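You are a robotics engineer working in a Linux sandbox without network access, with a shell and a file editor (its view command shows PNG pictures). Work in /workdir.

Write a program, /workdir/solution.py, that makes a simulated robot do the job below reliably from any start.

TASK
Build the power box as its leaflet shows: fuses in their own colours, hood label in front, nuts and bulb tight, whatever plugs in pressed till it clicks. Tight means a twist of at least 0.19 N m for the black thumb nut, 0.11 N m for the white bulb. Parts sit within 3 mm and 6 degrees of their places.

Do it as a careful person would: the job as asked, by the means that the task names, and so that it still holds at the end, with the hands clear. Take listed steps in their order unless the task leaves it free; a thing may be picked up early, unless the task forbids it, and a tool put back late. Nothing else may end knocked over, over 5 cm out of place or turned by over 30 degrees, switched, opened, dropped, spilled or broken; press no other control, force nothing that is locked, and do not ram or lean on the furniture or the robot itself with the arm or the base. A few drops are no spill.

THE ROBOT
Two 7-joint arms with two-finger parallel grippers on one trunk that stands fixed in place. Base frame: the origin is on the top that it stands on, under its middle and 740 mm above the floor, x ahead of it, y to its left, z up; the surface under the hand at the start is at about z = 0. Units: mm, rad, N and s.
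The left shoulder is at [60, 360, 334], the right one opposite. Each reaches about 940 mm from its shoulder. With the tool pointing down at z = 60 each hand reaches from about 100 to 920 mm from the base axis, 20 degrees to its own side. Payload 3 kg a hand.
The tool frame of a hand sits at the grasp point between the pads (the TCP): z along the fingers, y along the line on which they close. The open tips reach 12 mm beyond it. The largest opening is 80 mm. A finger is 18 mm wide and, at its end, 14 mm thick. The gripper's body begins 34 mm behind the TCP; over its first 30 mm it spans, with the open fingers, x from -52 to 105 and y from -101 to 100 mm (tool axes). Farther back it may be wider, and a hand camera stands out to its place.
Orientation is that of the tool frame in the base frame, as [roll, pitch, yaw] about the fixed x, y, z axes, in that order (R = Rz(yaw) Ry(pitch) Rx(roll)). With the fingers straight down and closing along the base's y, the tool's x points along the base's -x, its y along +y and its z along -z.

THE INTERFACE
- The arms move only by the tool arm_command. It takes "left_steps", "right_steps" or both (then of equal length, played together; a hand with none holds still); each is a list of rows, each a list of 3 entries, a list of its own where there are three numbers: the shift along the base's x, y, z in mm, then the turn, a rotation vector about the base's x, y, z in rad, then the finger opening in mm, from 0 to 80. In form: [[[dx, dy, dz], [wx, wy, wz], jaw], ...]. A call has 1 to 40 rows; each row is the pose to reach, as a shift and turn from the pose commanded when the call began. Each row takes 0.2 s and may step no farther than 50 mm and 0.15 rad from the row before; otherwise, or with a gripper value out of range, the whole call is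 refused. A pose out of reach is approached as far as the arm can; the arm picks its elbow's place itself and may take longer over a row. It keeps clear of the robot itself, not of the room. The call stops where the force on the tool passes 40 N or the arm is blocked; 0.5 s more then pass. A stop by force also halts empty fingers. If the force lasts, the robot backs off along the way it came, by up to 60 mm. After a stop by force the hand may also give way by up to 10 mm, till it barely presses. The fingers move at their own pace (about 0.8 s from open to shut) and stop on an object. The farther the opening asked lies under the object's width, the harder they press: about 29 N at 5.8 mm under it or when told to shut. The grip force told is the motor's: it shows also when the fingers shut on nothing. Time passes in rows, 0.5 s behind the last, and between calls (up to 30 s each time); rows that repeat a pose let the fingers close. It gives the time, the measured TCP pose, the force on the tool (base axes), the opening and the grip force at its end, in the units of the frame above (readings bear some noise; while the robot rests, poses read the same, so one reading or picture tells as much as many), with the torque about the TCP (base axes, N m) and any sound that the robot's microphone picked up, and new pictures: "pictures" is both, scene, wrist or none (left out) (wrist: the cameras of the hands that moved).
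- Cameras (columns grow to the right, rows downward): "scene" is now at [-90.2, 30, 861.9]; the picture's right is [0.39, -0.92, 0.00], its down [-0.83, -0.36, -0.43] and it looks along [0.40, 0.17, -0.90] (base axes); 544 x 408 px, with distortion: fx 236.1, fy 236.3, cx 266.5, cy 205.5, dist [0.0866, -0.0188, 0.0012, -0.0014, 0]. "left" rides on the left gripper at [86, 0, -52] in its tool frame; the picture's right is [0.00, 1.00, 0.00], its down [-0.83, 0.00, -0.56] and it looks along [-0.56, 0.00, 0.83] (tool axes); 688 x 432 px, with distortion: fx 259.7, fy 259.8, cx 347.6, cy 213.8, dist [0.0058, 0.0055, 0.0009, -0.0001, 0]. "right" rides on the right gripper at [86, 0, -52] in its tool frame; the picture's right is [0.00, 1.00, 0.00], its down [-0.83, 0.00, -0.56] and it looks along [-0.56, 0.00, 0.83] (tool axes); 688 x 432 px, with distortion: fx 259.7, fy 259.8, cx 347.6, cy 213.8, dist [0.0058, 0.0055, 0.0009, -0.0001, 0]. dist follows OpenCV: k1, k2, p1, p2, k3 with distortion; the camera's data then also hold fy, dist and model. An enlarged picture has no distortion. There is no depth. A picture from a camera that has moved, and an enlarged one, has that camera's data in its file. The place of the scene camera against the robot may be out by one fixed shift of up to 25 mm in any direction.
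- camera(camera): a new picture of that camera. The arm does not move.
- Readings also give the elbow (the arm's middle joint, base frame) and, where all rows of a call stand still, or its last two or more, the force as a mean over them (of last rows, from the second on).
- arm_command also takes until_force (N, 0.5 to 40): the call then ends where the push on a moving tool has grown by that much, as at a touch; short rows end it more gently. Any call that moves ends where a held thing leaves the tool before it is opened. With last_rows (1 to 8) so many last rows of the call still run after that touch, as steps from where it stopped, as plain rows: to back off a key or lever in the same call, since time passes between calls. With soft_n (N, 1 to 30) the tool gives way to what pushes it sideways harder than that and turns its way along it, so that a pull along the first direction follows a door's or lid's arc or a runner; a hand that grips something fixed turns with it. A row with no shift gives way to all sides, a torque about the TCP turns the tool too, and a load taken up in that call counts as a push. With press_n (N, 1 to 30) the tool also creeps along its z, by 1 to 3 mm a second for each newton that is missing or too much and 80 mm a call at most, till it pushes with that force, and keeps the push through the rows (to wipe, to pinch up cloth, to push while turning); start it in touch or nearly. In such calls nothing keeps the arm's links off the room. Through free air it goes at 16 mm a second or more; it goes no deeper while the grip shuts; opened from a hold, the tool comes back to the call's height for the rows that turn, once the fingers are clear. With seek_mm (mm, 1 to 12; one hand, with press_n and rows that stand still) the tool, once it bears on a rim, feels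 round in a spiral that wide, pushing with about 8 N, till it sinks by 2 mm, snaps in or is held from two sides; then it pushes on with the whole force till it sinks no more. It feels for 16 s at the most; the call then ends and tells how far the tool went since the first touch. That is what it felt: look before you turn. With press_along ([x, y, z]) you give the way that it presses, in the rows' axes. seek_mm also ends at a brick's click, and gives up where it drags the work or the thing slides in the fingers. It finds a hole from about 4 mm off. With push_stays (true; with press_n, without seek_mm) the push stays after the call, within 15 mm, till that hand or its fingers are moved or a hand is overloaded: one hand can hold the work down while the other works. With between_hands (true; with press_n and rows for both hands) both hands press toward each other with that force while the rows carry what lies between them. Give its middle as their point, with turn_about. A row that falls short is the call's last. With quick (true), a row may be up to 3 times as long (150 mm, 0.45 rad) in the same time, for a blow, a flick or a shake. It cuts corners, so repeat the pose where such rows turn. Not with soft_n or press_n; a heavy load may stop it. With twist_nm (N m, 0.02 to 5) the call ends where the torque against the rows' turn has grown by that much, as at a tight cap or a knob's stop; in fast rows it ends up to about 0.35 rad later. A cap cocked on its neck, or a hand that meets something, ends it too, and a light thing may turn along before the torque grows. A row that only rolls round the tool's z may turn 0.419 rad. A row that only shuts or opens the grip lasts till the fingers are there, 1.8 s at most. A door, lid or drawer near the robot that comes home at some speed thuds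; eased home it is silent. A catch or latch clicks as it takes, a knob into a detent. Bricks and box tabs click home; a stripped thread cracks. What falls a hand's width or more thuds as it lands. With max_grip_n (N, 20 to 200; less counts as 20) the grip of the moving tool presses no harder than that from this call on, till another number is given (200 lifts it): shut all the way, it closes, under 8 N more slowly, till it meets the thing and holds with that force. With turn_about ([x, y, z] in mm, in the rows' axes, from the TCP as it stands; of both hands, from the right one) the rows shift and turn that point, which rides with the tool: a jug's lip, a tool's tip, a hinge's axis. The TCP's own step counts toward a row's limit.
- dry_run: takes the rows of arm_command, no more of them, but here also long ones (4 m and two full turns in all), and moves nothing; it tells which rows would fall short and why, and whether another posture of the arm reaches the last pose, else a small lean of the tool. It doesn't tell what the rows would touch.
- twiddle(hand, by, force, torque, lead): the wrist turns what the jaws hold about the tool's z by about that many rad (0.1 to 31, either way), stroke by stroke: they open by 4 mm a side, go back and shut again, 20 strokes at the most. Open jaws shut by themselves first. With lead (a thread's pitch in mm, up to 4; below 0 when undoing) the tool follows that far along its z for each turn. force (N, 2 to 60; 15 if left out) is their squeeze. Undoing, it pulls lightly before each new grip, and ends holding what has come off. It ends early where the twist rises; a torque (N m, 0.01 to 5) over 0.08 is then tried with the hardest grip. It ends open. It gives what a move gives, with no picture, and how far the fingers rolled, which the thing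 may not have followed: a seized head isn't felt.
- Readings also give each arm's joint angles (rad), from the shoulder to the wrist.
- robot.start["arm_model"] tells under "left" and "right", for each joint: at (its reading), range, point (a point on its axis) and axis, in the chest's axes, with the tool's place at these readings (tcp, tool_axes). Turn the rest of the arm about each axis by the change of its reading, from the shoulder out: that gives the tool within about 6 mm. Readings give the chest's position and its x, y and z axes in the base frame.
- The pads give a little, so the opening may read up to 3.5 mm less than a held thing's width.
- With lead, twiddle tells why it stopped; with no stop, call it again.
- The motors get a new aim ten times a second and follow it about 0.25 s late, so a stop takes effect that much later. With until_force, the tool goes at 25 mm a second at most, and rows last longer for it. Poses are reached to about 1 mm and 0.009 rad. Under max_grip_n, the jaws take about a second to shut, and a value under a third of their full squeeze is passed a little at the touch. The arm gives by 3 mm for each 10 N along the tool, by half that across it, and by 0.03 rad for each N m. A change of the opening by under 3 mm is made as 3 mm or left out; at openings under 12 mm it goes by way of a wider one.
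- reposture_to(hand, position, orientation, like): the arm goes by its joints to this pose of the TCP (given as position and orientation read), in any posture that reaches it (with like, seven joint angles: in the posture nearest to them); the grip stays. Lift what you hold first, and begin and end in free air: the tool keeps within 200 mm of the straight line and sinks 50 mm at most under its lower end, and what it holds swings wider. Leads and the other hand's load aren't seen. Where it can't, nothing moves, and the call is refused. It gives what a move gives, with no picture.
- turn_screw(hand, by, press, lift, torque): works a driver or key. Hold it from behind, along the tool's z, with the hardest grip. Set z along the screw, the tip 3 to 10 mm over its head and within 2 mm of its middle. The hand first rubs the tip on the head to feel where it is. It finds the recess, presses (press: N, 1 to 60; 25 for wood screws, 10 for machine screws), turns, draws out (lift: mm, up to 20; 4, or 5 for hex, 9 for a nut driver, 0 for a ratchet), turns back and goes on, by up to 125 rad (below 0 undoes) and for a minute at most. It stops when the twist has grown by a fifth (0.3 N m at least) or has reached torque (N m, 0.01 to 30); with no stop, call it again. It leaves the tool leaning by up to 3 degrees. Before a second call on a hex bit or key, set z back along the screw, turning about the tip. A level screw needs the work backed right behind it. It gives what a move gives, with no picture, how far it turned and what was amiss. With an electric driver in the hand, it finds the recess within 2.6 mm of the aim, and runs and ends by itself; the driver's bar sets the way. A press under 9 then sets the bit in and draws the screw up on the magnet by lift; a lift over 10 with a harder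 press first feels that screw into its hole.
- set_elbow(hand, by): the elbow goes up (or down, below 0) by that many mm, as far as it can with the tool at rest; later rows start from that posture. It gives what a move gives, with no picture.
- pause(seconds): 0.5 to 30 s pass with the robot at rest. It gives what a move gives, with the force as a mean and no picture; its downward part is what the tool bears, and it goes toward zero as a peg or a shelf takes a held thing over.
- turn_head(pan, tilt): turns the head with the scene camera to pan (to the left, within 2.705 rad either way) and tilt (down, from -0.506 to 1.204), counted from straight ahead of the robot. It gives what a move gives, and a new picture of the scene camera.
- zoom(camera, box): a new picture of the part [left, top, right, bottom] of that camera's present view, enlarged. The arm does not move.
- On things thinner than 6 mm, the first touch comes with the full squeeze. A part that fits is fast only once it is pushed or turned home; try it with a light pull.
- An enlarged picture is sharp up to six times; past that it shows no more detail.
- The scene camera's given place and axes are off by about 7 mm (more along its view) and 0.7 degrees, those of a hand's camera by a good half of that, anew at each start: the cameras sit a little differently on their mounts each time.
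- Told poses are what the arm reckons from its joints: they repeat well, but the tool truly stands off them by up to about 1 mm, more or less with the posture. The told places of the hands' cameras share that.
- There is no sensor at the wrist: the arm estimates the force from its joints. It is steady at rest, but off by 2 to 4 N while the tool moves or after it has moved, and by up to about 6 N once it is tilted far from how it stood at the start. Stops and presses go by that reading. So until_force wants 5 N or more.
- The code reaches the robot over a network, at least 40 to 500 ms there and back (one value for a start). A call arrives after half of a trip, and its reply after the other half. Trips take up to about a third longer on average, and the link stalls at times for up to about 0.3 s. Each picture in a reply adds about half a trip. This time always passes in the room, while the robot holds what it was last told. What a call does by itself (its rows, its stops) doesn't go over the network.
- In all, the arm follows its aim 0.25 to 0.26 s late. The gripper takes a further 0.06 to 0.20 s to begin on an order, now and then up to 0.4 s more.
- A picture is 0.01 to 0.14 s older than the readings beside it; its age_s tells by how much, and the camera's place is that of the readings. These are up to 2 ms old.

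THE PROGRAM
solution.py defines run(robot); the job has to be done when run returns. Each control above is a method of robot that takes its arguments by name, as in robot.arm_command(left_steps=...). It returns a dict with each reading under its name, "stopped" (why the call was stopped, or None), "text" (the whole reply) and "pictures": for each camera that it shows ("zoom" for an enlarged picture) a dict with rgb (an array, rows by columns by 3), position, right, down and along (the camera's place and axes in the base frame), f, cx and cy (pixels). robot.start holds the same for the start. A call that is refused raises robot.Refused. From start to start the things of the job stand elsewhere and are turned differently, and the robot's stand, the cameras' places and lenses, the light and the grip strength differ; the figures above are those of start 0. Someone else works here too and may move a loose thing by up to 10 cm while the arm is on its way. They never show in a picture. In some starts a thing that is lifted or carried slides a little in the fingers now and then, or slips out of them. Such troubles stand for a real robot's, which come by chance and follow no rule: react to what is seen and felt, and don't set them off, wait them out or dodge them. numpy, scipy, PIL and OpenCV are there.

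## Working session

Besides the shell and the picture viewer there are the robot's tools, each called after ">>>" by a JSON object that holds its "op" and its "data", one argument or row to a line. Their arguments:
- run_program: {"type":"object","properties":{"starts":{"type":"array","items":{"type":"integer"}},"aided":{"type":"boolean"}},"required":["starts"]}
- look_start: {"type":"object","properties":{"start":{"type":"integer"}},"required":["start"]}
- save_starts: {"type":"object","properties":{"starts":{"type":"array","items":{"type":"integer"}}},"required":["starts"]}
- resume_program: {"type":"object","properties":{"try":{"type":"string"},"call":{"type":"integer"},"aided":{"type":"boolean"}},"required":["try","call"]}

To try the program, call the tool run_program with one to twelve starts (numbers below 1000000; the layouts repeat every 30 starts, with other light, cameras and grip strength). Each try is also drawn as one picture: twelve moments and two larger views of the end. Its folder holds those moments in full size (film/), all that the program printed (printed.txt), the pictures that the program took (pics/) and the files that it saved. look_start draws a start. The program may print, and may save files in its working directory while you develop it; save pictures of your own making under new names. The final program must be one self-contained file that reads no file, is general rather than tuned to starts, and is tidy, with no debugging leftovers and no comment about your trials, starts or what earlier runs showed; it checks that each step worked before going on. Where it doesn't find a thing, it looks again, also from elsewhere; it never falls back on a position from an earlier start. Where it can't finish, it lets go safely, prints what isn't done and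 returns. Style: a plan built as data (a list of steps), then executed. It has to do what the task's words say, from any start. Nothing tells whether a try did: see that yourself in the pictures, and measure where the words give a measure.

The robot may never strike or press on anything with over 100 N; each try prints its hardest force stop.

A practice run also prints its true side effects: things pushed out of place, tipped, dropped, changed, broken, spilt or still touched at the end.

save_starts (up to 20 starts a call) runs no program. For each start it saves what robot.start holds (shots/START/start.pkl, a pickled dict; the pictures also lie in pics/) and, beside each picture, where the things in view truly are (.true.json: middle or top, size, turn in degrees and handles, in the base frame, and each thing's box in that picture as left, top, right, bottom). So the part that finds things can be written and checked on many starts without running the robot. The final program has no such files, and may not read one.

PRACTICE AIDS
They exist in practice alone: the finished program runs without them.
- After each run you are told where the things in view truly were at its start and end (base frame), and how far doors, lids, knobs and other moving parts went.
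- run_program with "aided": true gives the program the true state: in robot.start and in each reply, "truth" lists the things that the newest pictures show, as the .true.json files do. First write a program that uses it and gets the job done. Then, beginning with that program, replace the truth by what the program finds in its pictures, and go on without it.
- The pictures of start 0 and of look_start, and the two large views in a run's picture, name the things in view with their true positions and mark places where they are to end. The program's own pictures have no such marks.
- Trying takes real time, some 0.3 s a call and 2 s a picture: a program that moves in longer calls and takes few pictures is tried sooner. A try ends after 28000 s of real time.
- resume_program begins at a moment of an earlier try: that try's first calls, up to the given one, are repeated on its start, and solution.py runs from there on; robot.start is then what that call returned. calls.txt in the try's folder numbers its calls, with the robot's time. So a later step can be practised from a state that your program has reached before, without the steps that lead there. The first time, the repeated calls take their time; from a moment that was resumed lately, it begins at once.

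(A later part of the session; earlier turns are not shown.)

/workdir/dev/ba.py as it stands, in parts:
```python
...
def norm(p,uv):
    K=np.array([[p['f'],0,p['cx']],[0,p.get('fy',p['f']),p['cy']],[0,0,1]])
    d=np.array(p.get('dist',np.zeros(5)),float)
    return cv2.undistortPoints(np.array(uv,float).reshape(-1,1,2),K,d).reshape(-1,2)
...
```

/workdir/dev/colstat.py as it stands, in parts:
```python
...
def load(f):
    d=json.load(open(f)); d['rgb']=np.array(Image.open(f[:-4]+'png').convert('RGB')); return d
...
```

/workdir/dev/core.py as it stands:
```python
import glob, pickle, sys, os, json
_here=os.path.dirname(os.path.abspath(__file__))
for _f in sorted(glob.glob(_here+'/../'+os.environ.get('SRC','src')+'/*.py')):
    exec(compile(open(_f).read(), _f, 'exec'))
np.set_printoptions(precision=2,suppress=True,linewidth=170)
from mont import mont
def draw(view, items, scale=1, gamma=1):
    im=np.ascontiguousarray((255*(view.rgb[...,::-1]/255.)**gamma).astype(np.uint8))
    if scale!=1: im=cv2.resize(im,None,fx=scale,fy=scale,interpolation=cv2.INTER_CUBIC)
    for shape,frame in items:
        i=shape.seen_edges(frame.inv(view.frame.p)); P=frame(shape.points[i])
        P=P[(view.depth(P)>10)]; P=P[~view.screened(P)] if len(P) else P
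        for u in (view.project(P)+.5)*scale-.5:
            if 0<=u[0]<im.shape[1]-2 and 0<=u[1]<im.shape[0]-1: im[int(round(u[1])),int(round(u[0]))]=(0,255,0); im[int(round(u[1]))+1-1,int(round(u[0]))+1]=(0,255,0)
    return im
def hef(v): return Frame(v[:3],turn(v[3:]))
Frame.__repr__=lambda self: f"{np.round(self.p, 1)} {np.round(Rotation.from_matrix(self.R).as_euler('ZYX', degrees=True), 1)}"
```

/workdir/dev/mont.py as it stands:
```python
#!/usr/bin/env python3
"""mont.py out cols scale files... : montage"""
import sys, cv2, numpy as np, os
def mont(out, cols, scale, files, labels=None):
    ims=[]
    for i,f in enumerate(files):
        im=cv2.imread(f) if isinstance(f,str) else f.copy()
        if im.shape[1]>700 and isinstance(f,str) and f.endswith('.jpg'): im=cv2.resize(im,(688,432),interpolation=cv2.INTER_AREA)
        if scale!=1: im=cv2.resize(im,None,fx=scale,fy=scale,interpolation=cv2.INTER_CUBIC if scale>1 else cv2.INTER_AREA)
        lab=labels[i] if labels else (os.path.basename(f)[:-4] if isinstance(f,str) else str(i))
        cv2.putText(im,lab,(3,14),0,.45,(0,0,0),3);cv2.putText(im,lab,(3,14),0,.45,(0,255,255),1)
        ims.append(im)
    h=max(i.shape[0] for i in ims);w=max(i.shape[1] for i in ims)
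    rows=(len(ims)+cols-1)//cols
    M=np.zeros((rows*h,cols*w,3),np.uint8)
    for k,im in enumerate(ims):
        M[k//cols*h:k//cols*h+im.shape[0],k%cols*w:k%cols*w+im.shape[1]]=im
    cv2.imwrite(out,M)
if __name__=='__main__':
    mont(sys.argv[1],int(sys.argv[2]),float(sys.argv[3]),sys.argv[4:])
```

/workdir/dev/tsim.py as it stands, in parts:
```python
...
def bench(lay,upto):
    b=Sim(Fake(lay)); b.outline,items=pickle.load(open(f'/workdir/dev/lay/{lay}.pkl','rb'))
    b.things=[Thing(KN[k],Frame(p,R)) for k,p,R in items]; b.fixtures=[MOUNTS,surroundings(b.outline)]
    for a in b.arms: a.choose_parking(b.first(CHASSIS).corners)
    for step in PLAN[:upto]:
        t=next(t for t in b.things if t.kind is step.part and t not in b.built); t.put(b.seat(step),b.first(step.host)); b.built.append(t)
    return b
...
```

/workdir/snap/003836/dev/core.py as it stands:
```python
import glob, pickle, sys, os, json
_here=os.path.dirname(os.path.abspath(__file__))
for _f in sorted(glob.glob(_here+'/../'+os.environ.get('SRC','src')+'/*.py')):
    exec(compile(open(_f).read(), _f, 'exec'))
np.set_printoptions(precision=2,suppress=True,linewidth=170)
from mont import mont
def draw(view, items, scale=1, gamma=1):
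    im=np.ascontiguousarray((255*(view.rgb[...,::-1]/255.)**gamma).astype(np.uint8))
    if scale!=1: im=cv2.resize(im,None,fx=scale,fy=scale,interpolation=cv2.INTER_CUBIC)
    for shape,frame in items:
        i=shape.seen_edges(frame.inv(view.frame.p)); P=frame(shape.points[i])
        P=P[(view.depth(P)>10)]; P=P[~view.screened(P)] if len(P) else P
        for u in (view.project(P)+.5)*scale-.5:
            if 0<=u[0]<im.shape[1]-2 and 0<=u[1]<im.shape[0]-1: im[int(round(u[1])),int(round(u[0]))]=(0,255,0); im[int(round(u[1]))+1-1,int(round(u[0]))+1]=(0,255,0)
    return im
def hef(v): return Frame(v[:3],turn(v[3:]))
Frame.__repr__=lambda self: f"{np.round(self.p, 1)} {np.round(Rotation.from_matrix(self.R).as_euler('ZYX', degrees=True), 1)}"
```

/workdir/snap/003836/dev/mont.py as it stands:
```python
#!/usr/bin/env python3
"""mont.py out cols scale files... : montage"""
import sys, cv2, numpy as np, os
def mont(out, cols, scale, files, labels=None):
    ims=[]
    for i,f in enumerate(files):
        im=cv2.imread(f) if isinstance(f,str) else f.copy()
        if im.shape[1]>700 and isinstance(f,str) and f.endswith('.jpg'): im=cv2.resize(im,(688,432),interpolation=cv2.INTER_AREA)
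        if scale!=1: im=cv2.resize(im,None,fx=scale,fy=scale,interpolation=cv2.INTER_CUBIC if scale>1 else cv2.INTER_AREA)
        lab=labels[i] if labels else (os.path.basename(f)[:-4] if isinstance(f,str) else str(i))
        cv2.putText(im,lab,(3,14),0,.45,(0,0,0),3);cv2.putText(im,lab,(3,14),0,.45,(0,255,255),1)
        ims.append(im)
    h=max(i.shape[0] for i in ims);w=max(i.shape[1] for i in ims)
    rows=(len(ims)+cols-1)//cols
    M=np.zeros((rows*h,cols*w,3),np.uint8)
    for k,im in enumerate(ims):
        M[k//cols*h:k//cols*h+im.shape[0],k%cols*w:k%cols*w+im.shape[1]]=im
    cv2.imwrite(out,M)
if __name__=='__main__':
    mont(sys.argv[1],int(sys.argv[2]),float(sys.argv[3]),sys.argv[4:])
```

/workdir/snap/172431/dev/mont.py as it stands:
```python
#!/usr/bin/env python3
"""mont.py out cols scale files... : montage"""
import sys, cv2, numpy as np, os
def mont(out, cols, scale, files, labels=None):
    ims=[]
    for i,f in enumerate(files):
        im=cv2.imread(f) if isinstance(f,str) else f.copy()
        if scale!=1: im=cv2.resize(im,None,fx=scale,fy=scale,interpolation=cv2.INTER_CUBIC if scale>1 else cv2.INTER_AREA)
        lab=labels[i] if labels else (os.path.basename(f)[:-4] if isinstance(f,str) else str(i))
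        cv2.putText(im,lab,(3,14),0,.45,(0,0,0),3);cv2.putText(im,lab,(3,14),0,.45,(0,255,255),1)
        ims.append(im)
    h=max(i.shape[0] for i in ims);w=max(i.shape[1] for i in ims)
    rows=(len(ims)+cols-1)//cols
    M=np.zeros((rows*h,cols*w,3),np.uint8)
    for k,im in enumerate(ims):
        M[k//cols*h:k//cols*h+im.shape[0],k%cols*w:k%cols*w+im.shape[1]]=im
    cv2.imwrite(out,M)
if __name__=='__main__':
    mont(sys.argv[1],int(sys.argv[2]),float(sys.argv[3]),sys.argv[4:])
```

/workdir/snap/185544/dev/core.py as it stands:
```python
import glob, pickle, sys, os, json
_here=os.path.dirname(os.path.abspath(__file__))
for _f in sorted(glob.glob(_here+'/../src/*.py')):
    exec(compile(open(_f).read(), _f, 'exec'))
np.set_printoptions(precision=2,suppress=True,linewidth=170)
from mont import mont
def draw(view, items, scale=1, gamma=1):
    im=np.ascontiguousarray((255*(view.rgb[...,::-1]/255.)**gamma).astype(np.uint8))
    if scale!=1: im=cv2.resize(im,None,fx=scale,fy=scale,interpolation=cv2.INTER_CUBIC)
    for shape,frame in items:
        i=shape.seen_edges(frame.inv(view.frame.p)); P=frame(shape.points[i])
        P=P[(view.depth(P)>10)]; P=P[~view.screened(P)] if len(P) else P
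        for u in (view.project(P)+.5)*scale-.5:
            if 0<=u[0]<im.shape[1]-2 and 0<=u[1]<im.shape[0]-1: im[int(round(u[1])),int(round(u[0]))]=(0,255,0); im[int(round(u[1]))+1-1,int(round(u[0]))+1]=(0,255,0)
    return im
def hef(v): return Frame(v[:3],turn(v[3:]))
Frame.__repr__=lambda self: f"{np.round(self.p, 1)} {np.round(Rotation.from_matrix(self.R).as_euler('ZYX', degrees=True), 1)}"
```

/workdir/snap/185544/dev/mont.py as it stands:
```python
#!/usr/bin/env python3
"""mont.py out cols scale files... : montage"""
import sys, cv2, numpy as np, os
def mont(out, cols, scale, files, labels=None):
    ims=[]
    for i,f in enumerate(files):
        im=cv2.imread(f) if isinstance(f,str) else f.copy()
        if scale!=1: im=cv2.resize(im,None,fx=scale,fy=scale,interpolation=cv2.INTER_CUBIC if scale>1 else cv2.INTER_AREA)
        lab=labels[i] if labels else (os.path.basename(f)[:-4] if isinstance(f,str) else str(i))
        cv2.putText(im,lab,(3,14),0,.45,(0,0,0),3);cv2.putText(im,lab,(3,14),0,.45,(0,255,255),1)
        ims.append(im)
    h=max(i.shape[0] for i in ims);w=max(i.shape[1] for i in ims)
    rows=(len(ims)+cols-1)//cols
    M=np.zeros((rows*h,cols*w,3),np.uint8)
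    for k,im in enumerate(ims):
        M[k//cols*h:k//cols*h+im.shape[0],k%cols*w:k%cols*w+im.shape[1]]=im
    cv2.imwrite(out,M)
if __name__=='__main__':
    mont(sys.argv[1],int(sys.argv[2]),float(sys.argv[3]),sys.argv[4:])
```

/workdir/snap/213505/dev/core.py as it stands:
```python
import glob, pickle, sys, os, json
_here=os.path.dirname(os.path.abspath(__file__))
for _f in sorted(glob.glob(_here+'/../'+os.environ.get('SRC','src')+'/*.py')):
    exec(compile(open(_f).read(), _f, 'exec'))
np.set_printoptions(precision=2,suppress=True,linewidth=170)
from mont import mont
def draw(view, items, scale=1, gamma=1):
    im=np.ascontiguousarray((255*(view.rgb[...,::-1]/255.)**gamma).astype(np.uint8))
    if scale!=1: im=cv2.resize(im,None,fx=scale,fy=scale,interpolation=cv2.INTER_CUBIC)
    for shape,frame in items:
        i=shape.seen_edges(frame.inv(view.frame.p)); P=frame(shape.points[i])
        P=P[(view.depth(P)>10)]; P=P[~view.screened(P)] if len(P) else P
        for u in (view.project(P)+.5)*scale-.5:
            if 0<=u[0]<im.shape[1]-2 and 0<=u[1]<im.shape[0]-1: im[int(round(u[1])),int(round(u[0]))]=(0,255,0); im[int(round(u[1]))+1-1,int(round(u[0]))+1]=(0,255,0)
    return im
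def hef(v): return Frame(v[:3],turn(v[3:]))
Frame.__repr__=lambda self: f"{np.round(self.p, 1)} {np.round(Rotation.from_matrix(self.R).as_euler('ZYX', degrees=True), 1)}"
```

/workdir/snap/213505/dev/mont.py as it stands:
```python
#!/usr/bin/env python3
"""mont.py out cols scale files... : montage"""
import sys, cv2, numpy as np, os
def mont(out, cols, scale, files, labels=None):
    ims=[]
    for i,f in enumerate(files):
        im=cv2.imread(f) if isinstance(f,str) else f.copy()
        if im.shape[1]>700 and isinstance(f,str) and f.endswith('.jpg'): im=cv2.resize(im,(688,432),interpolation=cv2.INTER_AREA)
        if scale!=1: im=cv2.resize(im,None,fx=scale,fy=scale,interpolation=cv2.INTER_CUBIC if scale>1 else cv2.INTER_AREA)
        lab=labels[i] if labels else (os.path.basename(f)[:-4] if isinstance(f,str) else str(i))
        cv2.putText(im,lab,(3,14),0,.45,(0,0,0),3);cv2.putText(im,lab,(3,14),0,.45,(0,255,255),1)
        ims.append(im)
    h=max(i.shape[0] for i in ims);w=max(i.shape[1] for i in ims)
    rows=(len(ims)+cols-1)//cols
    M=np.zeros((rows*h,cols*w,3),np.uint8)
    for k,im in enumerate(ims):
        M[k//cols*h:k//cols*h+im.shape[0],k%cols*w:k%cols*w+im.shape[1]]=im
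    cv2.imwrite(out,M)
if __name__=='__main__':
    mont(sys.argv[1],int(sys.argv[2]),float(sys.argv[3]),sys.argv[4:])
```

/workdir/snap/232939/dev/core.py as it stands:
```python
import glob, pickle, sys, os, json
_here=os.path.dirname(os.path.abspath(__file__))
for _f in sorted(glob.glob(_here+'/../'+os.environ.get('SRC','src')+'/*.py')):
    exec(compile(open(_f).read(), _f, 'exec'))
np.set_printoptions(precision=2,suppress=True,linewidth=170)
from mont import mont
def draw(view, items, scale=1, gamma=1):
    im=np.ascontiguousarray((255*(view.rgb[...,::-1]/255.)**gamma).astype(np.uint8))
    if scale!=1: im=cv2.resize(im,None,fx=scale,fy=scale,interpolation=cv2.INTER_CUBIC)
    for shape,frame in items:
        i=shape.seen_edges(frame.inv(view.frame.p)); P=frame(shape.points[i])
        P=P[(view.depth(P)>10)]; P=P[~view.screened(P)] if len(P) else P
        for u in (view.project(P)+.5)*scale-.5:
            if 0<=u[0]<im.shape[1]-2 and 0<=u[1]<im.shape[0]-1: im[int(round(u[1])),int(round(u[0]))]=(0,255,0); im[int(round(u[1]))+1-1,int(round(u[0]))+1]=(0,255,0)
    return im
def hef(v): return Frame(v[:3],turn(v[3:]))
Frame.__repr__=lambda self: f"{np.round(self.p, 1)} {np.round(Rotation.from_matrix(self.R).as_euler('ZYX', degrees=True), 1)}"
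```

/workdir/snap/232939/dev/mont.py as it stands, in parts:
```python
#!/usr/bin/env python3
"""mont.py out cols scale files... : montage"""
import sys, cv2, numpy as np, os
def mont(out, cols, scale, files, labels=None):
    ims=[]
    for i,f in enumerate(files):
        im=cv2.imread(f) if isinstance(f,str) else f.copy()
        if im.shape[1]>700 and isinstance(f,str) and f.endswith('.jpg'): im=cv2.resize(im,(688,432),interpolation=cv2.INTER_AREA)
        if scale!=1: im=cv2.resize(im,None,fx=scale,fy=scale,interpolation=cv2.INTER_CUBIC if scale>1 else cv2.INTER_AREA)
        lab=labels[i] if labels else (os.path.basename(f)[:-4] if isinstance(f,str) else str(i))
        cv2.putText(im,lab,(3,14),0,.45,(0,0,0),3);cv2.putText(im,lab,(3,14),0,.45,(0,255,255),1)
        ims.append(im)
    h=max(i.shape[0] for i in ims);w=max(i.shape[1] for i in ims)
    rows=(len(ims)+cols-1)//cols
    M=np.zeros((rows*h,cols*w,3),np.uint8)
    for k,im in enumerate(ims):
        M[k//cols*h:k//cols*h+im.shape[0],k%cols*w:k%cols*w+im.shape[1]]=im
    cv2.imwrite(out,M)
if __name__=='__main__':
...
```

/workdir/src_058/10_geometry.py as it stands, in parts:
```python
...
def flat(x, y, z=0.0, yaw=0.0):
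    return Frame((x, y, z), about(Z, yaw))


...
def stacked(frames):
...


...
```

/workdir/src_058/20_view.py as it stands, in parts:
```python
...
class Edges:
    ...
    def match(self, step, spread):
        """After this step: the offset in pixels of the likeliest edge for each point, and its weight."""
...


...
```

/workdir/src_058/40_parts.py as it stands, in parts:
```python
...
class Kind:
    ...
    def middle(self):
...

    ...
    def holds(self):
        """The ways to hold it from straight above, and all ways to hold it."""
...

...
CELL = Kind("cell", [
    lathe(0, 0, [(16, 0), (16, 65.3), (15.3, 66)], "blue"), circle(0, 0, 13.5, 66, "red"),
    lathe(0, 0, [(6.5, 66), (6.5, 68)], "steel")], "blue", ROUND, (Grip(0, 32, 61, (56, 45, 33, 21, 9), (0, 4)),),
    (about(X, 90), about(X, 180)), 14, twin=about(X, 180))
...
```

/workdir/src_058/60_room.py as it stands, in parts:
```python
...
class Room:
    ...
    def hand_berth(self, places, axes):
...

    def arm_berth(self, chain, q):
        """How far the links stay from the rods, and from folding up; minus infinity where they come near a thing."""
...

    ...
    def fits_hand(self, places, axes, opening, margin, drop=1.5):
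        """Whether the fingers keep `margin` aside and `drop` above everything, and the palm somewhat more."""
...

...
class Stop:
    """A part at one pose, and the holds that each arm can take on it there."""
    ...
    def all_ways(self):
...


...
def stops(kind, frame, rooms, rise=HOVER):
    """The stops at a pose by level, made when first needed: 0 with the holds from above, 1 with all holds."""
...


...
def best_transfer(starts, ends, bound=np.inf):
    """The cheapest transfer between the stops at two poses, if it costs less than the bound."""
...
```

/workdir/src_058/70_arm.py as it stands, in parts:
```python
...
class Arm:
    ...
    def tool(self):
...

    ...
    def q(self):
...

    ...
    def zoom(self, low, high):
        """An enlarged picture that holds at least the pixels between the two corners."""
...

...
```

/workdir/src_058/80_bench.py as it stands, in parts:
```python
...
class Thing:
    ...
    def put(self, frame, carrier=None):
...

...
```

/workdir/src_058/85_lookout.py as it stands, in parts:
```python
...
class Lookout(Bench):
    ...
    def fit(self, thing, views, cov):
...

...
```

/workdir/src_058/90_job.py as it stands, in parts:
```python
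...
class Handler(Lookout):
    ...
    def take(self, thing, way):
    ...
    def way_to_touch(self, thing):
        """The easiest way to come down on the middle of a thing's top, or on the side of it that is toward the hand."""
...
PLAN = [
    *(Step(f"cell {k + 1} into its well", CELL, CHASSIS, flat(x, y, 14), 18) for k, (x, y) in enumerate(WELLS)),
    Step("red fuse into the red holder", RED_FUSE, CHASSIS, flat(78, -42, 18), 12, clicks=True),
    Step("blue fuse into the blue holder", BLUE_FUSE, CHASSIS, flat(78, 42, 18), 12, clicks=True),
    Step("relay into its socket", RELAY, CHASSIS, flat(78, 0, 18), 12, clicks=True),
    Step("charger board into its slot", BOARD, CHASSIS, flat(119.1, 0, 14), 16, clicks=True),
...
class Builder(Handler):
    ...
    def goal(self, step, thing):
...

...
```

```bash
cd /workdir; P=runs/058_start319/pics; ls $P | grep png | sed -n '/^2[0-9][0-9]_/p' | tr '\n' ' ' | head -c 900; echo; awk '$4=="zoom"{n++; if($1>=640&&$1<=690) printf "%s->%d ", $1,n}' runs/058_start319/calls.txt; echo; cat $P/660_zoom.json | head -c 500; ls -la --time-style=full-iso $P | sed -n '4,14p'
```

```text
203_zoom.png 204_zoom.png 207_zoom.png 213_zoom.png 214_zoom.png 221_zoom.png 224_zoom.png 232_zoom.png 238_zoom.png 239_zoom.png 242_zoom.png 250_zoom.png 251_zoom.png 258_zoom.png 261_zoom.png 266_zoom.png 268_zoom.png 271_zoom.png 272_zoom.png 276_zoom.png 287_zoom.png 291_zoom.png 297_zoom.png 299_zoom.png 
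643->137 646->138 647->139 650->140 658->141 662->142 676->143 677->144 681->145 684->146 685->147 686->148 687->149 690->150 
{"position": [191.4, 634.2, 231.9], "right": [0.2692, 0.9631, -0.0013], "down": [0.7953, -0.2216, 0.5643], "along": [0.5432, -0.1529, -0.8256], "f": 262.2, "cx": 347.1, "cy": 214.8, "age_s": 0.028}-rw-r--r-- 1 agent agent    269 1970-01-01 00:00:00.000000000 +0000 000_left.json
-rw-r--r-- 1 agent agent 382599 1970-01-01 00:00:00.000000000 +0000 000_left.png
-rw-r--r-- 1 agent agent    270 1970-01-01 00:00:00.000000000 +0000 000_right.json
-rw-r--r-- 1 agent agent 435179 1970-01-01 00:00:00.000000000 +0000 000_right.png
-rw-r--r-- 1 agent agent    273 1970-01-01 00:00:00.000000000 +0000 000_scene.json
-rw-r--r-- 1 agent agent 330744 1970-01-01 00:00:00.000000000 +0000 000_scene.png
-rw-r--r-- 1 agent agent    192 1970-01-01 00:00:00.000000000 +0000 007_zoom.json
-rw-r--r-- 1 agent agent 337178 1970-01-01 00:00:00.000000000 +0000 007_zoom.png
-rw-r--r-- 1 agent agent    191 1970-01-01 00:00:00.000000000 +0000 008_zoom.json
-rw-r--r-- 1 agent agent 377391 1970-01-01 00:00:00.000000000 +0000 008_zoom.png
-rw-r--r-- 1 agent agent    190 1970-01-01 00:00:00.000000000 +0000 010_zoom.json
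```

```bash
cd /workdir; P=runs/058_start319/pics; ls $P | grep png | sed -n '137,150p;' | tr '\n' ' '; python - <<'E'
import glob,re
P='runs/058_start319/pics'
f=sorted(glob.glob(P+'/*zoom.png'),key=lambda x:int(re.findall(r'(\d+)_zoom',x)[0]))
import sys; sys.path.insert(0,'dev')
from mont import mont
print(f[140:146]); mont('m.png',3,0.62,f[140:146])
E
```

```text
1144_zoom.png 1145_zoom.png 1146_zoom.png 1147_zoom.png 1148_zoom.png 1149_zoom.png 1150_zoom.png 1151_zoom.png 1154_zoom.png 1155_zoom.png 1156_zoom.png 1157_zoom.png 115_zoom.png 1160_zoom.png ['runs/058_start319/pics/708_zoom.png', 'runs/058_start319/pics/712_zoom.png', 'runs/058_start319/pics/727_zoom.png', 'runs/058_start319/pics/728_zoom.png', 'runs/058_start319/pics/732_zoom.png', 'runs/058_start319/pics/735_zoom.png']
```

View /workdir/m.png

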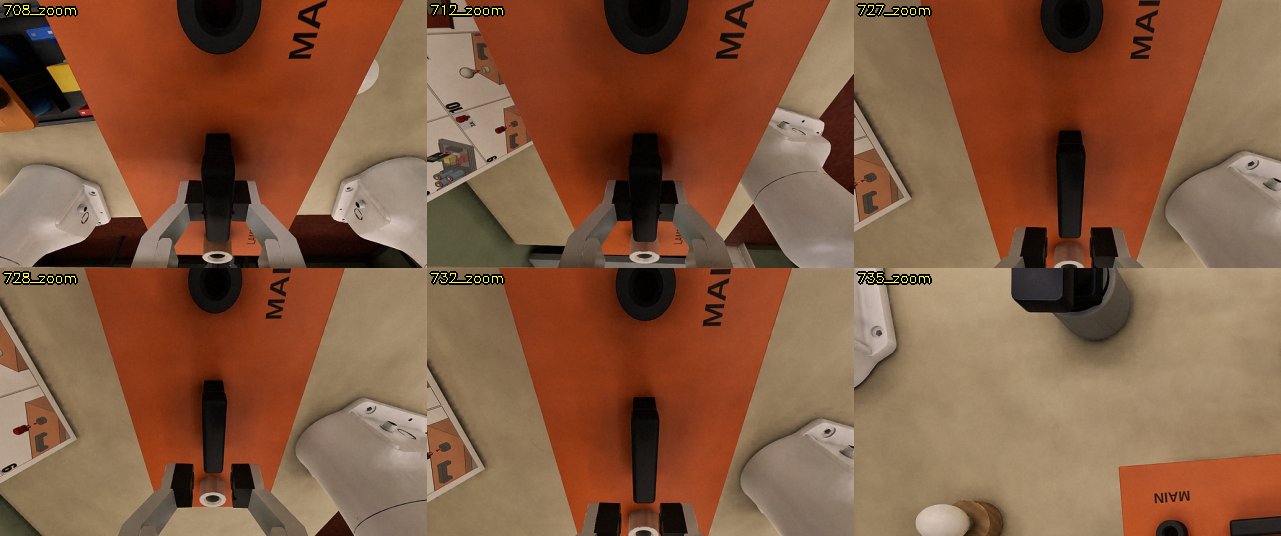

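View /workdir/runs/058_start313/film.png

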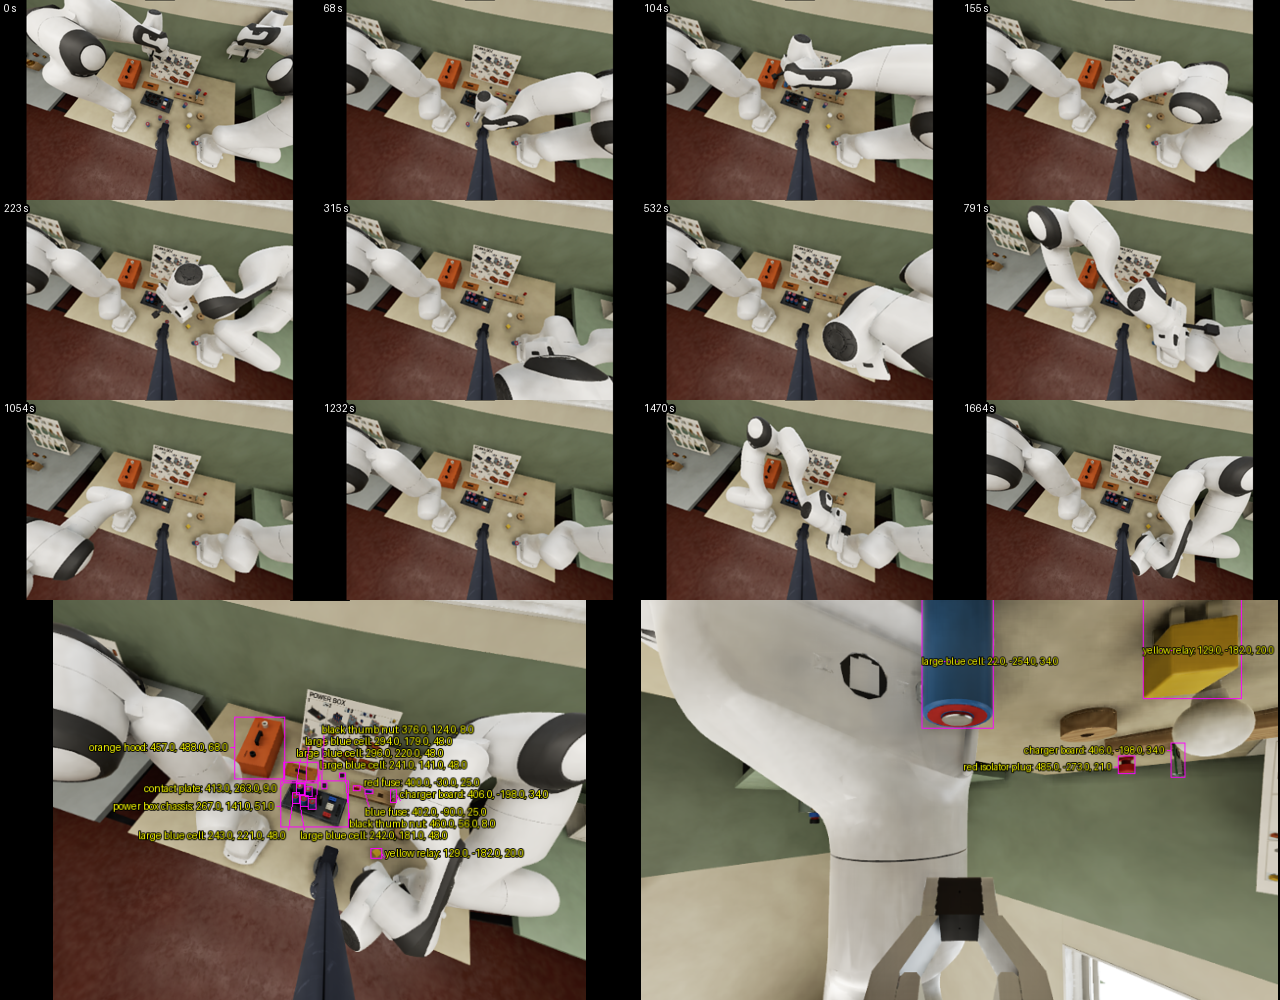

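```bash
cd /workdir; pkill -f tsim.py; tail -2 dev/o1.txt; cat dev/t22.py; cat dev/tr.py | head -40; ls runs | grep -E 'start(13|43|73|103|133|163|193|223|253|283)$'
```

```text
15 81s 0.0:t 0.1:th 6.0:tdt 6.1:tdt 7.0:th 7.1:tdt 9.0:t 9.1:t 11.0:t 11.1:th 14.0:t 14.1:th 15.0:t
18 195s 0.0:t 0.1:th 6.0:fth 6.1:tdt 7.0:fcfffffff FAIL 7.1:thxhxhxh 9.0:th 9.1:t 11.0:t 11.1:th 14.0:t 14.1:ffth 15.0:t
"""what fetch weighs: t22.py run:state:stepindex"""
from harness import *
def show(l,p): print('  ',l,'%.1f'%p.cost,p.take and '%s take %.1f %s leave %.1f %s'%(p.take.arm.side,p.take.cost,p.take.tool,p.leave.cost,p.leave.tool))
for a in sys.argv[1:]:
    d,n,i=a.split(':'); d='/workdir/runs/'+d; n=min(h for h in (int(f[-8:-4]) for f in glob.glob(d+'/state_*.pkl')) if h>=int(n))
    b=restore(None,f'{d}/state_{n:04d}.pkl'); step=PLAN[int(i)]
    t=[t for t in b.things if t.kind is step.part and t not in b.built][0]; print(a,n,t.frame,[len(x.failures) for x in b.arms])
    ends=stops(step.part,t.frame,b.rooms(t)),b.goal(step,t); t0=time.process_time()
    direct=best_transfer(*ends); show('direct',direct); show('around',b.detour(t,*ends,direct.cost)); show('across',best_exchange(ends[0](1),ends[1](1))); print('   cpu',time.process_time()-t0)
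    for k,rest in enumerate([r for r,p in b.rests(t) if not p][:30:3]):
        between=stops(t.kind,rest,b.rooms(t)); print('     ',rest,'%.1f %.1f'%(best_transfer(ends[0],between).cost,best_transfer(between,ends[1]).cost))
"""truth helpers"""
from core import *
KINDS={'chassis':CHASSIS,'cell':CELL,'red fuse':RED_FUSE,'blue fuse':BLUE_FUSE,'relay':RELAY,'board':BOARD,'plate':PLATE,'nut':NUT,'hood':HOOD,'plug':PLUG,'bulb':BULB}
def kind_of(n): return next(k for s,k in KINDS.items() if s in n)
def truth(s): return json.load(open(f'/workdir/shots/{s%30}/pics/000_scene.true.json'))['things']
def tframe(t):
    k=kind_of(t['name']); return k,flat(t['centre'][0],t['centre'][1],t['foot_top_z'][0],t['yaw'])
029_start73
```

```bash
cd /workdir; python - <<'E'
import json,glob
for s in range(30):
    try: th=json.load(open(f'shots/{s}/pics/000_scene.true.json'))['things']
    except Exception as e: print(s,e); continue
    import numpy as np
    out=[(round(np.hypot(t['centre'][0]-60,abs(t['centre'][1])-360)),t['name'].split()[-1],[round(x) for x in t['centre'][:2]]) for t in th if np.hypot(t['centre'][0]-60,abs(t['centre'][1])-360)<150]
    if out: print(s,out)
E
grep -E "^--|!!" runs/029_start73/log.txt | grep -n "cell" | head -20 | cut -c1-170; ls shots | tr '\n' ' '
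```

```text
3 [(143, 'cell', [107, 225])]
10 [(146, 'cell', [127, -230])]
13 [(117, 'cell', [21, -250])]
15 [(133, 'cell', [46, -228])]
18 [(143, 'cell', [96, 222]), (136, 'relay', [30, -227])]
23 [(146, 'cell', [151, -246])]
0 1 10 11 12 13 14 15 16 17 18 19 2 20 21 22 23 24 25 26 27 28 29 3 4 5 6 7 8 9 
```

```bash
cd /workdir; python - <<'E'
import glob,re,json,numpy as np
P='runs/058_start313/pics'
f=sorted(glob.glob(P+'/*zoom.json'),key=lambda x:int(re.findall(r'(\d+)_zoom',x)[0]))
calls=[l.split() for l in open('runs/058_start313/calls.txt')]; z=[c for c in calls if c[3]=='zoom']
for c,x in zip(z,f):
    if float(c[1])>290:
        j=json.load(open(x)); print(c[0],c[1],x[-13:-10],np.round(j['position']),np.round(j['along'],2),np.round(j['right'],2),round(j['f']))
E
```

```text
272 402.7 306 [ -34. -158.   91.] [ 0.5  -0.87 -0.02] [ 0.87  0.5  -0.01] 279
273 403.4 307 [ -34. -158.   91.] [ 0.5  -0.87 -0.02] [ 0.87  0.5  -0.01] 492
280 411.7 314 [ -41. -141.   85.] [ 0.49 -0.87 -0.01] [0.87 0.49 0.  ] 262
287 441.0 322 [  26. -144.   90.] [ 0.   -1.   -0.01] [ 1.    0.   -0.01] 277
288 442.2 323 [  26. -144.   90.] [ 0.   -1.   -0.01] [ 1.    0.   -0.01] 488
344 642.7 384 [  -8. -142.  117.] [ 0.26 -0.93 -0.27] [0.96 0.26 0.  ] 305
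345 643.5 385 [  -8. -142.  117.] [ 0.26 -0.93 -0.27] [0.96 0.26 0.  ] 542
350 648.6 390 [  -6. -142.  115.] [ 0.25 -0.93 -0.27] [0.97 0.26 0.  ] 305
367 698.5 408 [  25. -242.  231.] [-0.1  -0.34 -0.94] [-0.96  0.27  0.  ] 538
368 699.1 409 [  25. -243.  231.] [-0.1  -0.34 -0.94] [-0.96  0.27  0.  ] 1214
375 709.7 417 [  -5. -193.  222.] [-0.09 -0.35 -0.93] [-0.97  0.26 -0.  ] 508
380 724.6 422 [  26. -244.  232.] [-0.   -0.35 -0.94] [-1.  0.  0.] 538
381 725.6 423 [  27. -244.  232.] [-0.   -0.35 -0.94] [-1.  0.  0.] 1225
386 730.3 428 [  27. -246.  231.] [ 0.   -0.35 -0.94] [-1.    0.   -0.01] 533
400 795.5 444 [  22. -244.  230.] [ 0.   -0.36 -0.93] [-1.  0. -0.] 515
401 796.1 445 [  22. -244.  230.] [ 0.   -0.36 -0.93] [-1.  0. -0.] 1169
408 818.7 452 [  22. -140.  115.] [-0.   -0.96 -0.27] [ 1.   -0.01  0.01] 305
409 819.5 453 [  22. -140.  115.] [-0.   -0.96 -0.27] [ 1.   -0.01  0.01] 548
416 829.1 460 [ 22. -87. 109.] [ 0.   -0.96 -0.27] [1.   0.   0.01] 299
432 870.7 477 [ -32. -165.   89.] [ 0.5  -0.87 -0.02] [0.87 0.5  0.01] 279
433 871.9 478 [ -33. -165.   89.] [ 0.5  -0.87 -0.02] [0.87 0.5  0.01] 492
440 880.5 485 [ -31. -142.   87.] [ 0.5  -0.87 -0.02] [ 0.87  0.5  -0.  ] 262
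457 925.6 503 [  27. -148.   90.] [-0.   -1.   -0.01] [ 1. -0.  0.] 275
458 927.0 504 [  27. -148.   90.] [-0.   -1.   -0.01] [ 1. -0.  0.] 504
463 932.4 509 [  26. -146.   90.] [-0.   -1.   -0.01] [ 1. -0.  0.] 277
477 971.2 524 [  26. -247.  231.] [ 0.01 -0.36 -0.93] [-1.   -0.01 -0.01] 535
478 972.0 525 [  26. -247.  231.] [ 0.01 -0.35 -0.94] [-1.   -0.   -0.01] 1200
483 977.3 530 [  25. -245.  231.] [-0.   -0.35 -0.94] [-1.  0.  0.] 535
502 1028.7 550 [ -59. -174.  116.] [ 0.68 -0.68 -0.27] [ 0.71  0.7  -0.  ] 306
503 1029.7 551 [ -59. -174.  116.] [ 0.68 -0.68 -0.28] [0.71 0.71 0.  ] 551
521 1077.7 570 [  27. -146.   90.] [-0.   -1.   -0.01] [ 1. -0.  0.] 277
522 1078.5 571 [  27. -146.   90.] [-0.   -1.   -0.01] [ 1. -0.  0.] 489
527 1083.5 576 [  26. -147.   90.] [-0.   -1.   -0.02] [ 1. -0. -0.] 279
540 1134.6 590 [  16. -249.  231.] [ 0.25 -0.25 -0.93] [-0.71 -0.71  0.  ] 533
541 1135.4 591 [  16. -249.  231.] [ 0.25 -0.25 -0.93] [-0.71 -0.71  0.  ] 1209
555 1200.5 606 [  25. -141.  117.] [-0.01 -0.96 -0.27] [ 1.   -0.01  0.  ] 306
556 1201.4 607 [  25. -141.  117.] [-0.   -0.96 -0.27] [ 1.   -0.01  0.  ] 551
561 1206.2 612 [  26. -142.  116.] [-0.   -0.96 -0.27] [ 1. -0.  0.] 304
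579 1255.4 631 [ -55. -180.   89.] [ 0.71 -0.7  -0.01] [0.7  0.71 0.01] 278
580 1256.2 632 [ -55. -180.   90.] [ 0.71 -0.7  -0.01] [0.7  0.71 0.  ] 490
590 1304.1 643 [  26. -245.  232.] [ 0.   -0.36 -0.93] [-1. -0. -0.] 535
591 1304.8 644 [  26. -245.  232.] [ 0.   -0.36 -0.93] [-1. -0.  0.] 1216
596 1310.1 649 [  25. -245.  231.] [-0.   -0.35 -0.94] [-1.    0.01  0.  ] 538
612 1363.7 665 [  25. -145.   91.] [-0.   -1.   -0.02] [ 1. -0.  0.] 279
613 1364.5 666 [  25. -145.   90.] [-0.   -1.   -0.02] [ 1. -0. -0.] 493
618 1369.4 671 [  25. -147.   90.] [ 0.   -1.   -0.01] [ 1.  0. -0.] 277
632 1408.9 686 [  20. -247.  231.] [ 0.   -0.36 -0.93] [-1. -0. -0.] 517
633 1409.7 687 [  20. -247.  231.] [ 0.   -0.36 -0.93] [-1. -0. -0.] 1162
641 1449.1 695 [  24. -145.   89.] [ 0.   -1.   -0.02] [ 1.  0. -0.] 275
642 1449.8 696 [  24. -144.   89.] [ 0.   -1.   -0.02] [ 1.  0. -0.] 500
647 1454.8 701 [  26. -148.   89.] [-0.   -1.   -0.01] [ 1. -0.  0.] 275
661 1492.5 716 [  25. -247.  231.] [ 0.01 -0.35 -0.93] [-1.    0.   -0.01] 537
662 1493.2 717 [  25. -247.  232.] [ 0.   -0.35 -0.94] [-1.    0.   -0.01] 1200
669 1503.1 724 [  52. -197.  222.] [-0.   -0.35 -0.94] [-1. -0.  0.] 511
679 1537.4 734 [  14. -248.  230.] [ 0.25 -0.25 -0.93] [-0.71 -0.71  0.  ] 532
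680 1538.7 735 [  14. -248.  231.] [ 0.25 -0.25 -0.93] [-0.71 -0.71 -0.  ] 1208
696 1605.9 752 [  25. -244.  231.] [ 0.   -0.36 -0.93] [-1. -0. -0.] 535
697 1606.7 753 [  25. -244.  231.] [ 0.   -0.36 -0.93] [-1. -0. -0.] 1217
702 1612.1 758 [  26. -245.  231.] [-0.   -0.35 -0.93] [-1. -0.  0.] 536
707 1632.9 763 [  24. -145.   90.] [-0.   -1.   -0.01] [ 1. -0. -0.] 279
708 1633.5 764 [  24. -146.   90.] [-0.   -1.   -0.01] [ 1. -0. -0.] 493
713 1638.2 770 [  24. -147.   91.] [ 0.   -1.   -0.02] [ 1.  0. -0.] 279
720 1660.2 777 [ -55. -180.   89.] [ 0.7  -0.71 -0.01] [ 0.71  0.7  -0.  ] 277
721 1660.9 778 [ -55. -180.   89.] [ 0.7  -0.71 -0.01] [ 0.71  0.7  -0.  ] 490
```

```bash
cd /workdir; ls runs/029_start73 | head -30 | tr '\n' ' '; cat runs/029_start73/printed.txt | head; grep -c . runs/029_start73/log.txt; for r in runs/*/; do s=${r##*start}; s=${s%/}; [ "$s" -eq "$s" ] 2>/dev/null && [ $((s%30)) = 13 ] && echo $r; done; grep -l "\[ *2[0-9]\.[0-9]* *-2[45][0-9]\." runs/*/log.txt 2>/dev/null | head
```

```text
calls.txt film film.png log.txt pano.pkl pics printed.txt solution.py state_survey.pkl 33
runs/029_start73/
runs/058_start313/
```

```bash
cd /workdir; python - <<'E'
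import glob,re,collections
ok=collections.defaultdict(list)
for p in glob.glob('runs/*start*/printed.txt'):
    m=re.match(r'runs/(\d+)_start(\d+)/',p)
    if not m: continue
    s=open(p).read()
    if 'built 16' in s or 'done: bulb' in s: ok[int(m[2])%30].append(int(m[1]))
for l in range(30): print(l,sorted(ok[l]),end='; ')
E
cat > dev/t24.py <<'E'
from tsim import *
b=bench(13,5); step=PLAN[5]
for t in b.things:
    if t.kind is CELL: print(t.middle.round(),t in b.built)
E
cd dev; python t24.py; cat ../src/30_kinematics.py | head -120
```

```text
0 [40, 54, 56]; 1 [42, 51, 54, 56]; 2 [40, 42, 54, 56, 57]; 3 [50, 51, 54, 56, 57]; 4 [42, 56]; 5 [40, 51]; 6 [33, 56]; 7 [40, 56]; 8 [50, 56]; 9 [51, 56, 57]; 10 [50, 51, 52, 58]; 11 [51, 58]; 12 [51, 58]; 13 []; 14 [58]; 15 [58]; 16 [35, 58]; 17 [35, 52, 58]; 18 [40, 50, 58]; 19 [50, 51]; 20 [50]; 21 [42]; 22 []; 23 [52]; 24 [42]; 25 [54]; 26 [50, 54]; 27 [50, 54]; 28 [50, 54]; 29 [50, 54]; [244. 221.  48.] True
[295. 219.  48.] True
[242. 181.  48.] True
[294. 179.  48.] True
[241. 141.  48.] True
[ 483. -208.   33.] False


# ---------------------------------------------------------------------------
# Arm kinematics
# ---------------------------------------------------------------------------

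LINK_RADII = np.array([56, 56, 56, 44, 44, 44, 43, 52, 49])


class Chain:
    """The joints of one arm; all methods work on many postures at once."""

    def __init__(self, model, chest):
        self.at = np.array(model["at"])
        self.low, self.high = np.array(model["range"]).T
        self.points, self.axes = chest(model["point"]), unit(model["axis"]) @ chest.R.T
        u, _, vt = np.linalg.svd(np.array(model["tool_axes"]).T)
        self.tool = chest @ Frame(model["tcp"], u @ vt)
        self.shoulder, self.hand = self.points[0], np.sign(self.axes[0, 2])

    def forward(self, q):
        """Tool places and axes, and the points and axes of all joints."""
        R, p = np.tile(np.eye(3), (len(q), 1, 1)), np.zeros((len(q), 3))
        points, axes = [], []
        for point, axis, angle in zip(self.points, self.axes, (q - self.at).T):
            points.append(R @ point + p)
            axes.append(R @ axis)
            K = cross_matrix(axis)
            R = R @ (np.eye(3) + np.sin(angle)[:, None, None] * K + (1 - np.cos(angle))[:, None, None] * (K @ K))
            p = points[-1] - R @ point
        return R @ self.tool.p + p, R @ self.tool.R, np.stack(points, 1), np.stack(axes, 1)

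    def pose(self, q):
        (place,), (axes,), _, _ = self.forward(q[None])
        return Frame(place, axes)

    def margin(self, q):
        return np.minimum(q - self.low, self.high - q).min(-1)

    def strain(self, q):
        """How awkward postures are (elbow swung aside, wrist twisted, joints near their ends), and the gradient of that."""
        beyond = q - np.clip(q, self.low + 0.35, self.high - 0.35)
        twisted = (q - np.clip(q, -1.2, 1.2)) * (0, 0, 0, 0, 1, 0, 0)
        rest = q * (0.03, 0, 0.3, 0, 0.1, 0, 0)
        return (rest * q + twisted ** 2 + 12 * beyond ** 2).sum(-1), 2 * (rest + twisted + 12 * beyond)

    def solve(self, places, axes, q, steps=60, relax=True):
        """Postures for tool poses, starting from q, and whether each one reaches its pose."""
        q = np.array(q, float)
        for step in range(steps + 1):
            if relax and step % 10 == 9:
                mirrored = q * (1, -1, 1, 1, 1, 1, 1) - np.sign(q) * (np.pi, 0, np.pi, 0, 0, 0, 0)
                q = np.where((self.strain(mirrored)[0] < self.strain(q)[0])[:, None], mirrored, q)
            p, R, points, joint_axes = self.forward(q)
            error = np.c_[(places - p) / 300, Rotation.from_matrix(axes @ R.transpose(0, 2, 1)).as_rotvec()]
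            if step == steps:
                return q, np.linalg.norm(error, axis=1) < 0.003
            J = np.concatenate([np.cross(joint_axes, p[:, None] - points) / 300, joint_axes], 2).transpose(0, 2, 1)
            ease = np.clip(np.minimum(q - self.low, self.high - q) / 0.1, 0.02, 1)[:, :, None]
            JT = J.transpose(0, 2, 1) * ease
            inverse = JT @ np.linalg.inv(J @ JT + 3e-4 * np.eye(6))
            drift = -0.12 * self.strain(q)[1][..., None] * (relax and step < steps - 6)
            move = (drift + inverse @ (error[..., None] - J @ drift))[..., 0]
            move *= np.minimum(1, 0.35 / np.maximum(np.abs(move).max(1, keepdims=True), 1e-9))
            q = np.clip(q + move, self.low + 0.01, self.high - 0.01)

    def seeds(self, places, axes, swing):
        """Starting postures that face the places, with the elbow swung aside by `swing` and the wrist turned to suit."""
        q = np.tile([0, 0.1 + 0.6 * abs(swing), swing, 2.2, -0.8 * swing, 0.9, 0], (len(places), 1)).astype(float)
        for joint, goal in ((0, places - self.shoulder), (6, axes[:, :, 0])):
            p, R, _, joint_axes = self.forward(q)
            now = p - self.shoulder if joint == 0 else R[:, :, 0]
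            axis = joint_axes[:, joint]
            now = now - axis * (now * axis).sum(1, keepdims=True)
            angle = np.arctan2((np.cross(now, goal) * axis).sum(1), (now * goal).sum(1))
            middle = (self.low[joint] + self.high[joint]) / 2
            q[:, joint] = (angle - middle + np.pi) % (2 * np.pi) + middle - np.pi
        return np.clip(q, self.low + 0.1, self.high - 0.1)

    def rods(self, q):
        """The shoulder, upper arm, forearm and hand as rods (end, end, radius), the last two with room to spare."""
        p, R, points, axes = self.forward(q)
        shoulder, aside = self.shoulder, self.hand * axes[:, 1]
        return [(shoulder - 97 * aside - 17 * Z, shoulder + 77 * aside, 75), (shoulder + 33 * aside, points[:, 2], 69),
                (shoulder - 9 * aside - 154 * Z, shoulder - 77 * aside - 16 * Z, 78),
                (points[:, 3], points[:, 4], 130), (p - 220 * R[..., 2], p - 60 * R[..., 2], 135)]

    def balls(self, q):
        """Centres of the balls of LINK_RADII that cover the arm from its elbow to its wrist."""
        _, _, points, axes = self.forward(q)
        elbow, wrist, ahead, aside = points[:, 3], points[:, 4], self.hand * axes[:, 4], self.hand * axes[:, 5]
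        return np.stack([points[:, 2], elbow + 55 * axes[:, 3], elbow - 55 * axes[:, 3], wrist - 280 * ahead,
                         *(wrist - back * ahead + out * aside for back, out in ((190, 25), (120, 62), (55, 78), (0, 78))),
                         wrist], 1)
```

```bash
cd /workdir/dev; cat > t24.py <<'E'
from tsim import *
b=bench(13,5); step=PLAN[5]
t=[t for t in b.things if t.kind is CELL and t not in b.built][0]; t.put(flat(21,-250,0))
for o in b.things:
    if np.linalg.norm(o.middle[:2]-(21,-250))<260: print(o.kind.name,o.middle.round())
print(b.outline.round())
rooms=b.rooms(t); st=Stop(CELL.holds[1],t.frame,rooms)
for a in b.arms:
    r=rooms[a]; hb=r.hand_berth(st.places,st.axes); fit=r.fits_hand(st.places,st.axes,38,1.5)&(np.abs(st.axes[:,2,1])<.17)&(st.axes[:,2,2]<-.2)
    print(a.side,'fit',fit.sum(),'best berth',np.sort(hb[fit])[-5:].round(1),'finite',np.isfinite(st.costs[a]).sum())
ws=sorted(st.all_ways(),key=lambda w:w.cost)
for w in ws[:12]: print(w.arm.side,round(w.cost,1),w.tool.p.round(),w.tool.R[:,2].round(2),w.tool.R[:,0].round(2),rooms[w.arm].hand_berth(*stacked([w.tool])).round(1),rooms[w.arm].arm_berth(w.arm.chain,w.q[None]).round())
ends=stops(CELL,t.frame,rooms),b.goal(step,t); d=best_transfer(*ends); print(d.cost, d.take and d.take.cost)
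w=b.way_to_touch(t); print('touch',w.arm.side,round(w.cost,1),w.tool.p.round(),w.tool.R[:,2].round(2),w.tool.R[:,0].round(2),rooms[w.arm].hand_berth(*stacked([w.tool])).round(1))
E
python t24.py; ls; grep -h "itself\|own body\|too near\|clear of" ../runs/05*/log.txt | sed 's/.*-> //' | cut -d' ' -f14- | sort | uniq -c | sort -rn | head -5
```

```text
cell [  21. -250.   34.]
bulb [ 223. -171.   33.]
bulb stand [ 255. -270.   11.]
relay [ 129. -182.   19.]
[[ -75. -560.]
 [ 730. -566.]
 [ 741.  850.]
 [ -64.  856.]]
left fit 522 best berth [-4.9 -4.4 -4.4 -3.5 -3.3] finite 26
right fit 522 best berth [-4.9 -4.4 -4.4 -3.5 -3.3] finite 26
left 17.0 [  20. -248.   59.] [ 0.16 -0.59 -0.79] [-0.21  0.77 -0.61] [-3.3] [35.]
left 18.0 [  20. -248.   48.] [ 0.16 -0.59 -0.79] [-0.21  0.77 -0.61] [-4.4] [33.]
left 18.3 [  20. -247.   59.] [ 0.18 -0.68 -0.71] [-0.18  0.68 -0.71] [-3.5] [19.]
right 18.9 [  20. -247.   47.] [ 0.21 -0.77 -0.61] [ 0.16 -0.59  0.79] [-4.9] [12.]
right 19.1 [  20. -247.   58.] [ 0.21 -0.77 -0.61] [ 0.16 -0.59  0.79] [-5.3] [10.]
right 19.2 [  20. -247.   35.] [ 0.21 -0.77 -0.61] [ 0.16 -0.59  0.79] [-4.4] [8.]
left 20.4 [  20. -247.   47.] [ 0.21 -0.77 -0.61] [ 0.16 -0.59  0.79] [-4.9] [63.]
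left 20.6 [  20. -247.   58.] [ 0.21 -0.77 -0.61] [ 0.16 -0.59  0.79] [-5.3] [64.]
left 20.7 [  21. -250.   56.] [ 0.16 -0.59 -0.79] [-0.21  0.77 -0.61] [-5.9] [36.]
left 21.1 [  20. -247.   35.] [ 0.21 -0.77 -0.61] [ 0.16 -0.59  0.79] [-4.4] [62.]
right 21.3 [  21. -250.   45.] [ 0.21 -0.77 -0.61] [ 0.16 -0.59  0.79] [-6.8] [11.]
right 21.3 [  21. -250.   56.] [ 0.21 -0.77 -0.61] [ 0.16 -0.59  0.79] [-6.8] [10.]
29.75771559709488 17.020922081873913
touch left 11.3 [  18. -236.   81.] [ 0.17 -0.62 -0.77] [-0.2   0.74 -0.64] [8.7]
__pycache__
ba.py
build.sh
ch.json
colstat.py
core.py
ctx.sh
dbg.py
drops.py
e1.py
e2.py
e3.py
e4.py
e5.py
e6.py
e7.py
e8.py
ed.py
exp_parts.py
fails.py
fingerC.npy
fitc.pkl
fitc.py
fitd.py
go.sh
gox.sh
harness.py
he.json
lab.py
lay
log.txt
m_ch.py
m_f.py
m_f2.py
m_he.py
m_parts.py
mont.py
nat.py
o1.txt
o2.txt
ortho.py
pano.py
pfit.py
pic.py
plan1.py
pr.py
probe.py
rp.npy
selfc.pkl
selfc.py
selfc2.py
selfc3.pkl
selfc3.py
sn.sh
solution_051.py
solution_056.py
solution_058.py
span.py
stat.py
t.py
t1.py
t10.py
t11.py
t12.py
t13.py
t14.py
t15.py
t16.py
t17.py
t18.py
t19.py
t2.py
t20.py
t21.py
t22.py
t23.py
t24.py
t3.py
t4.py
t5.py
t6.py
t7.py
t8.py
t9.py
tags.py
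tplan.py
tr.py
tri.py
tsearch.py
tsim.py
v
xl.py
```

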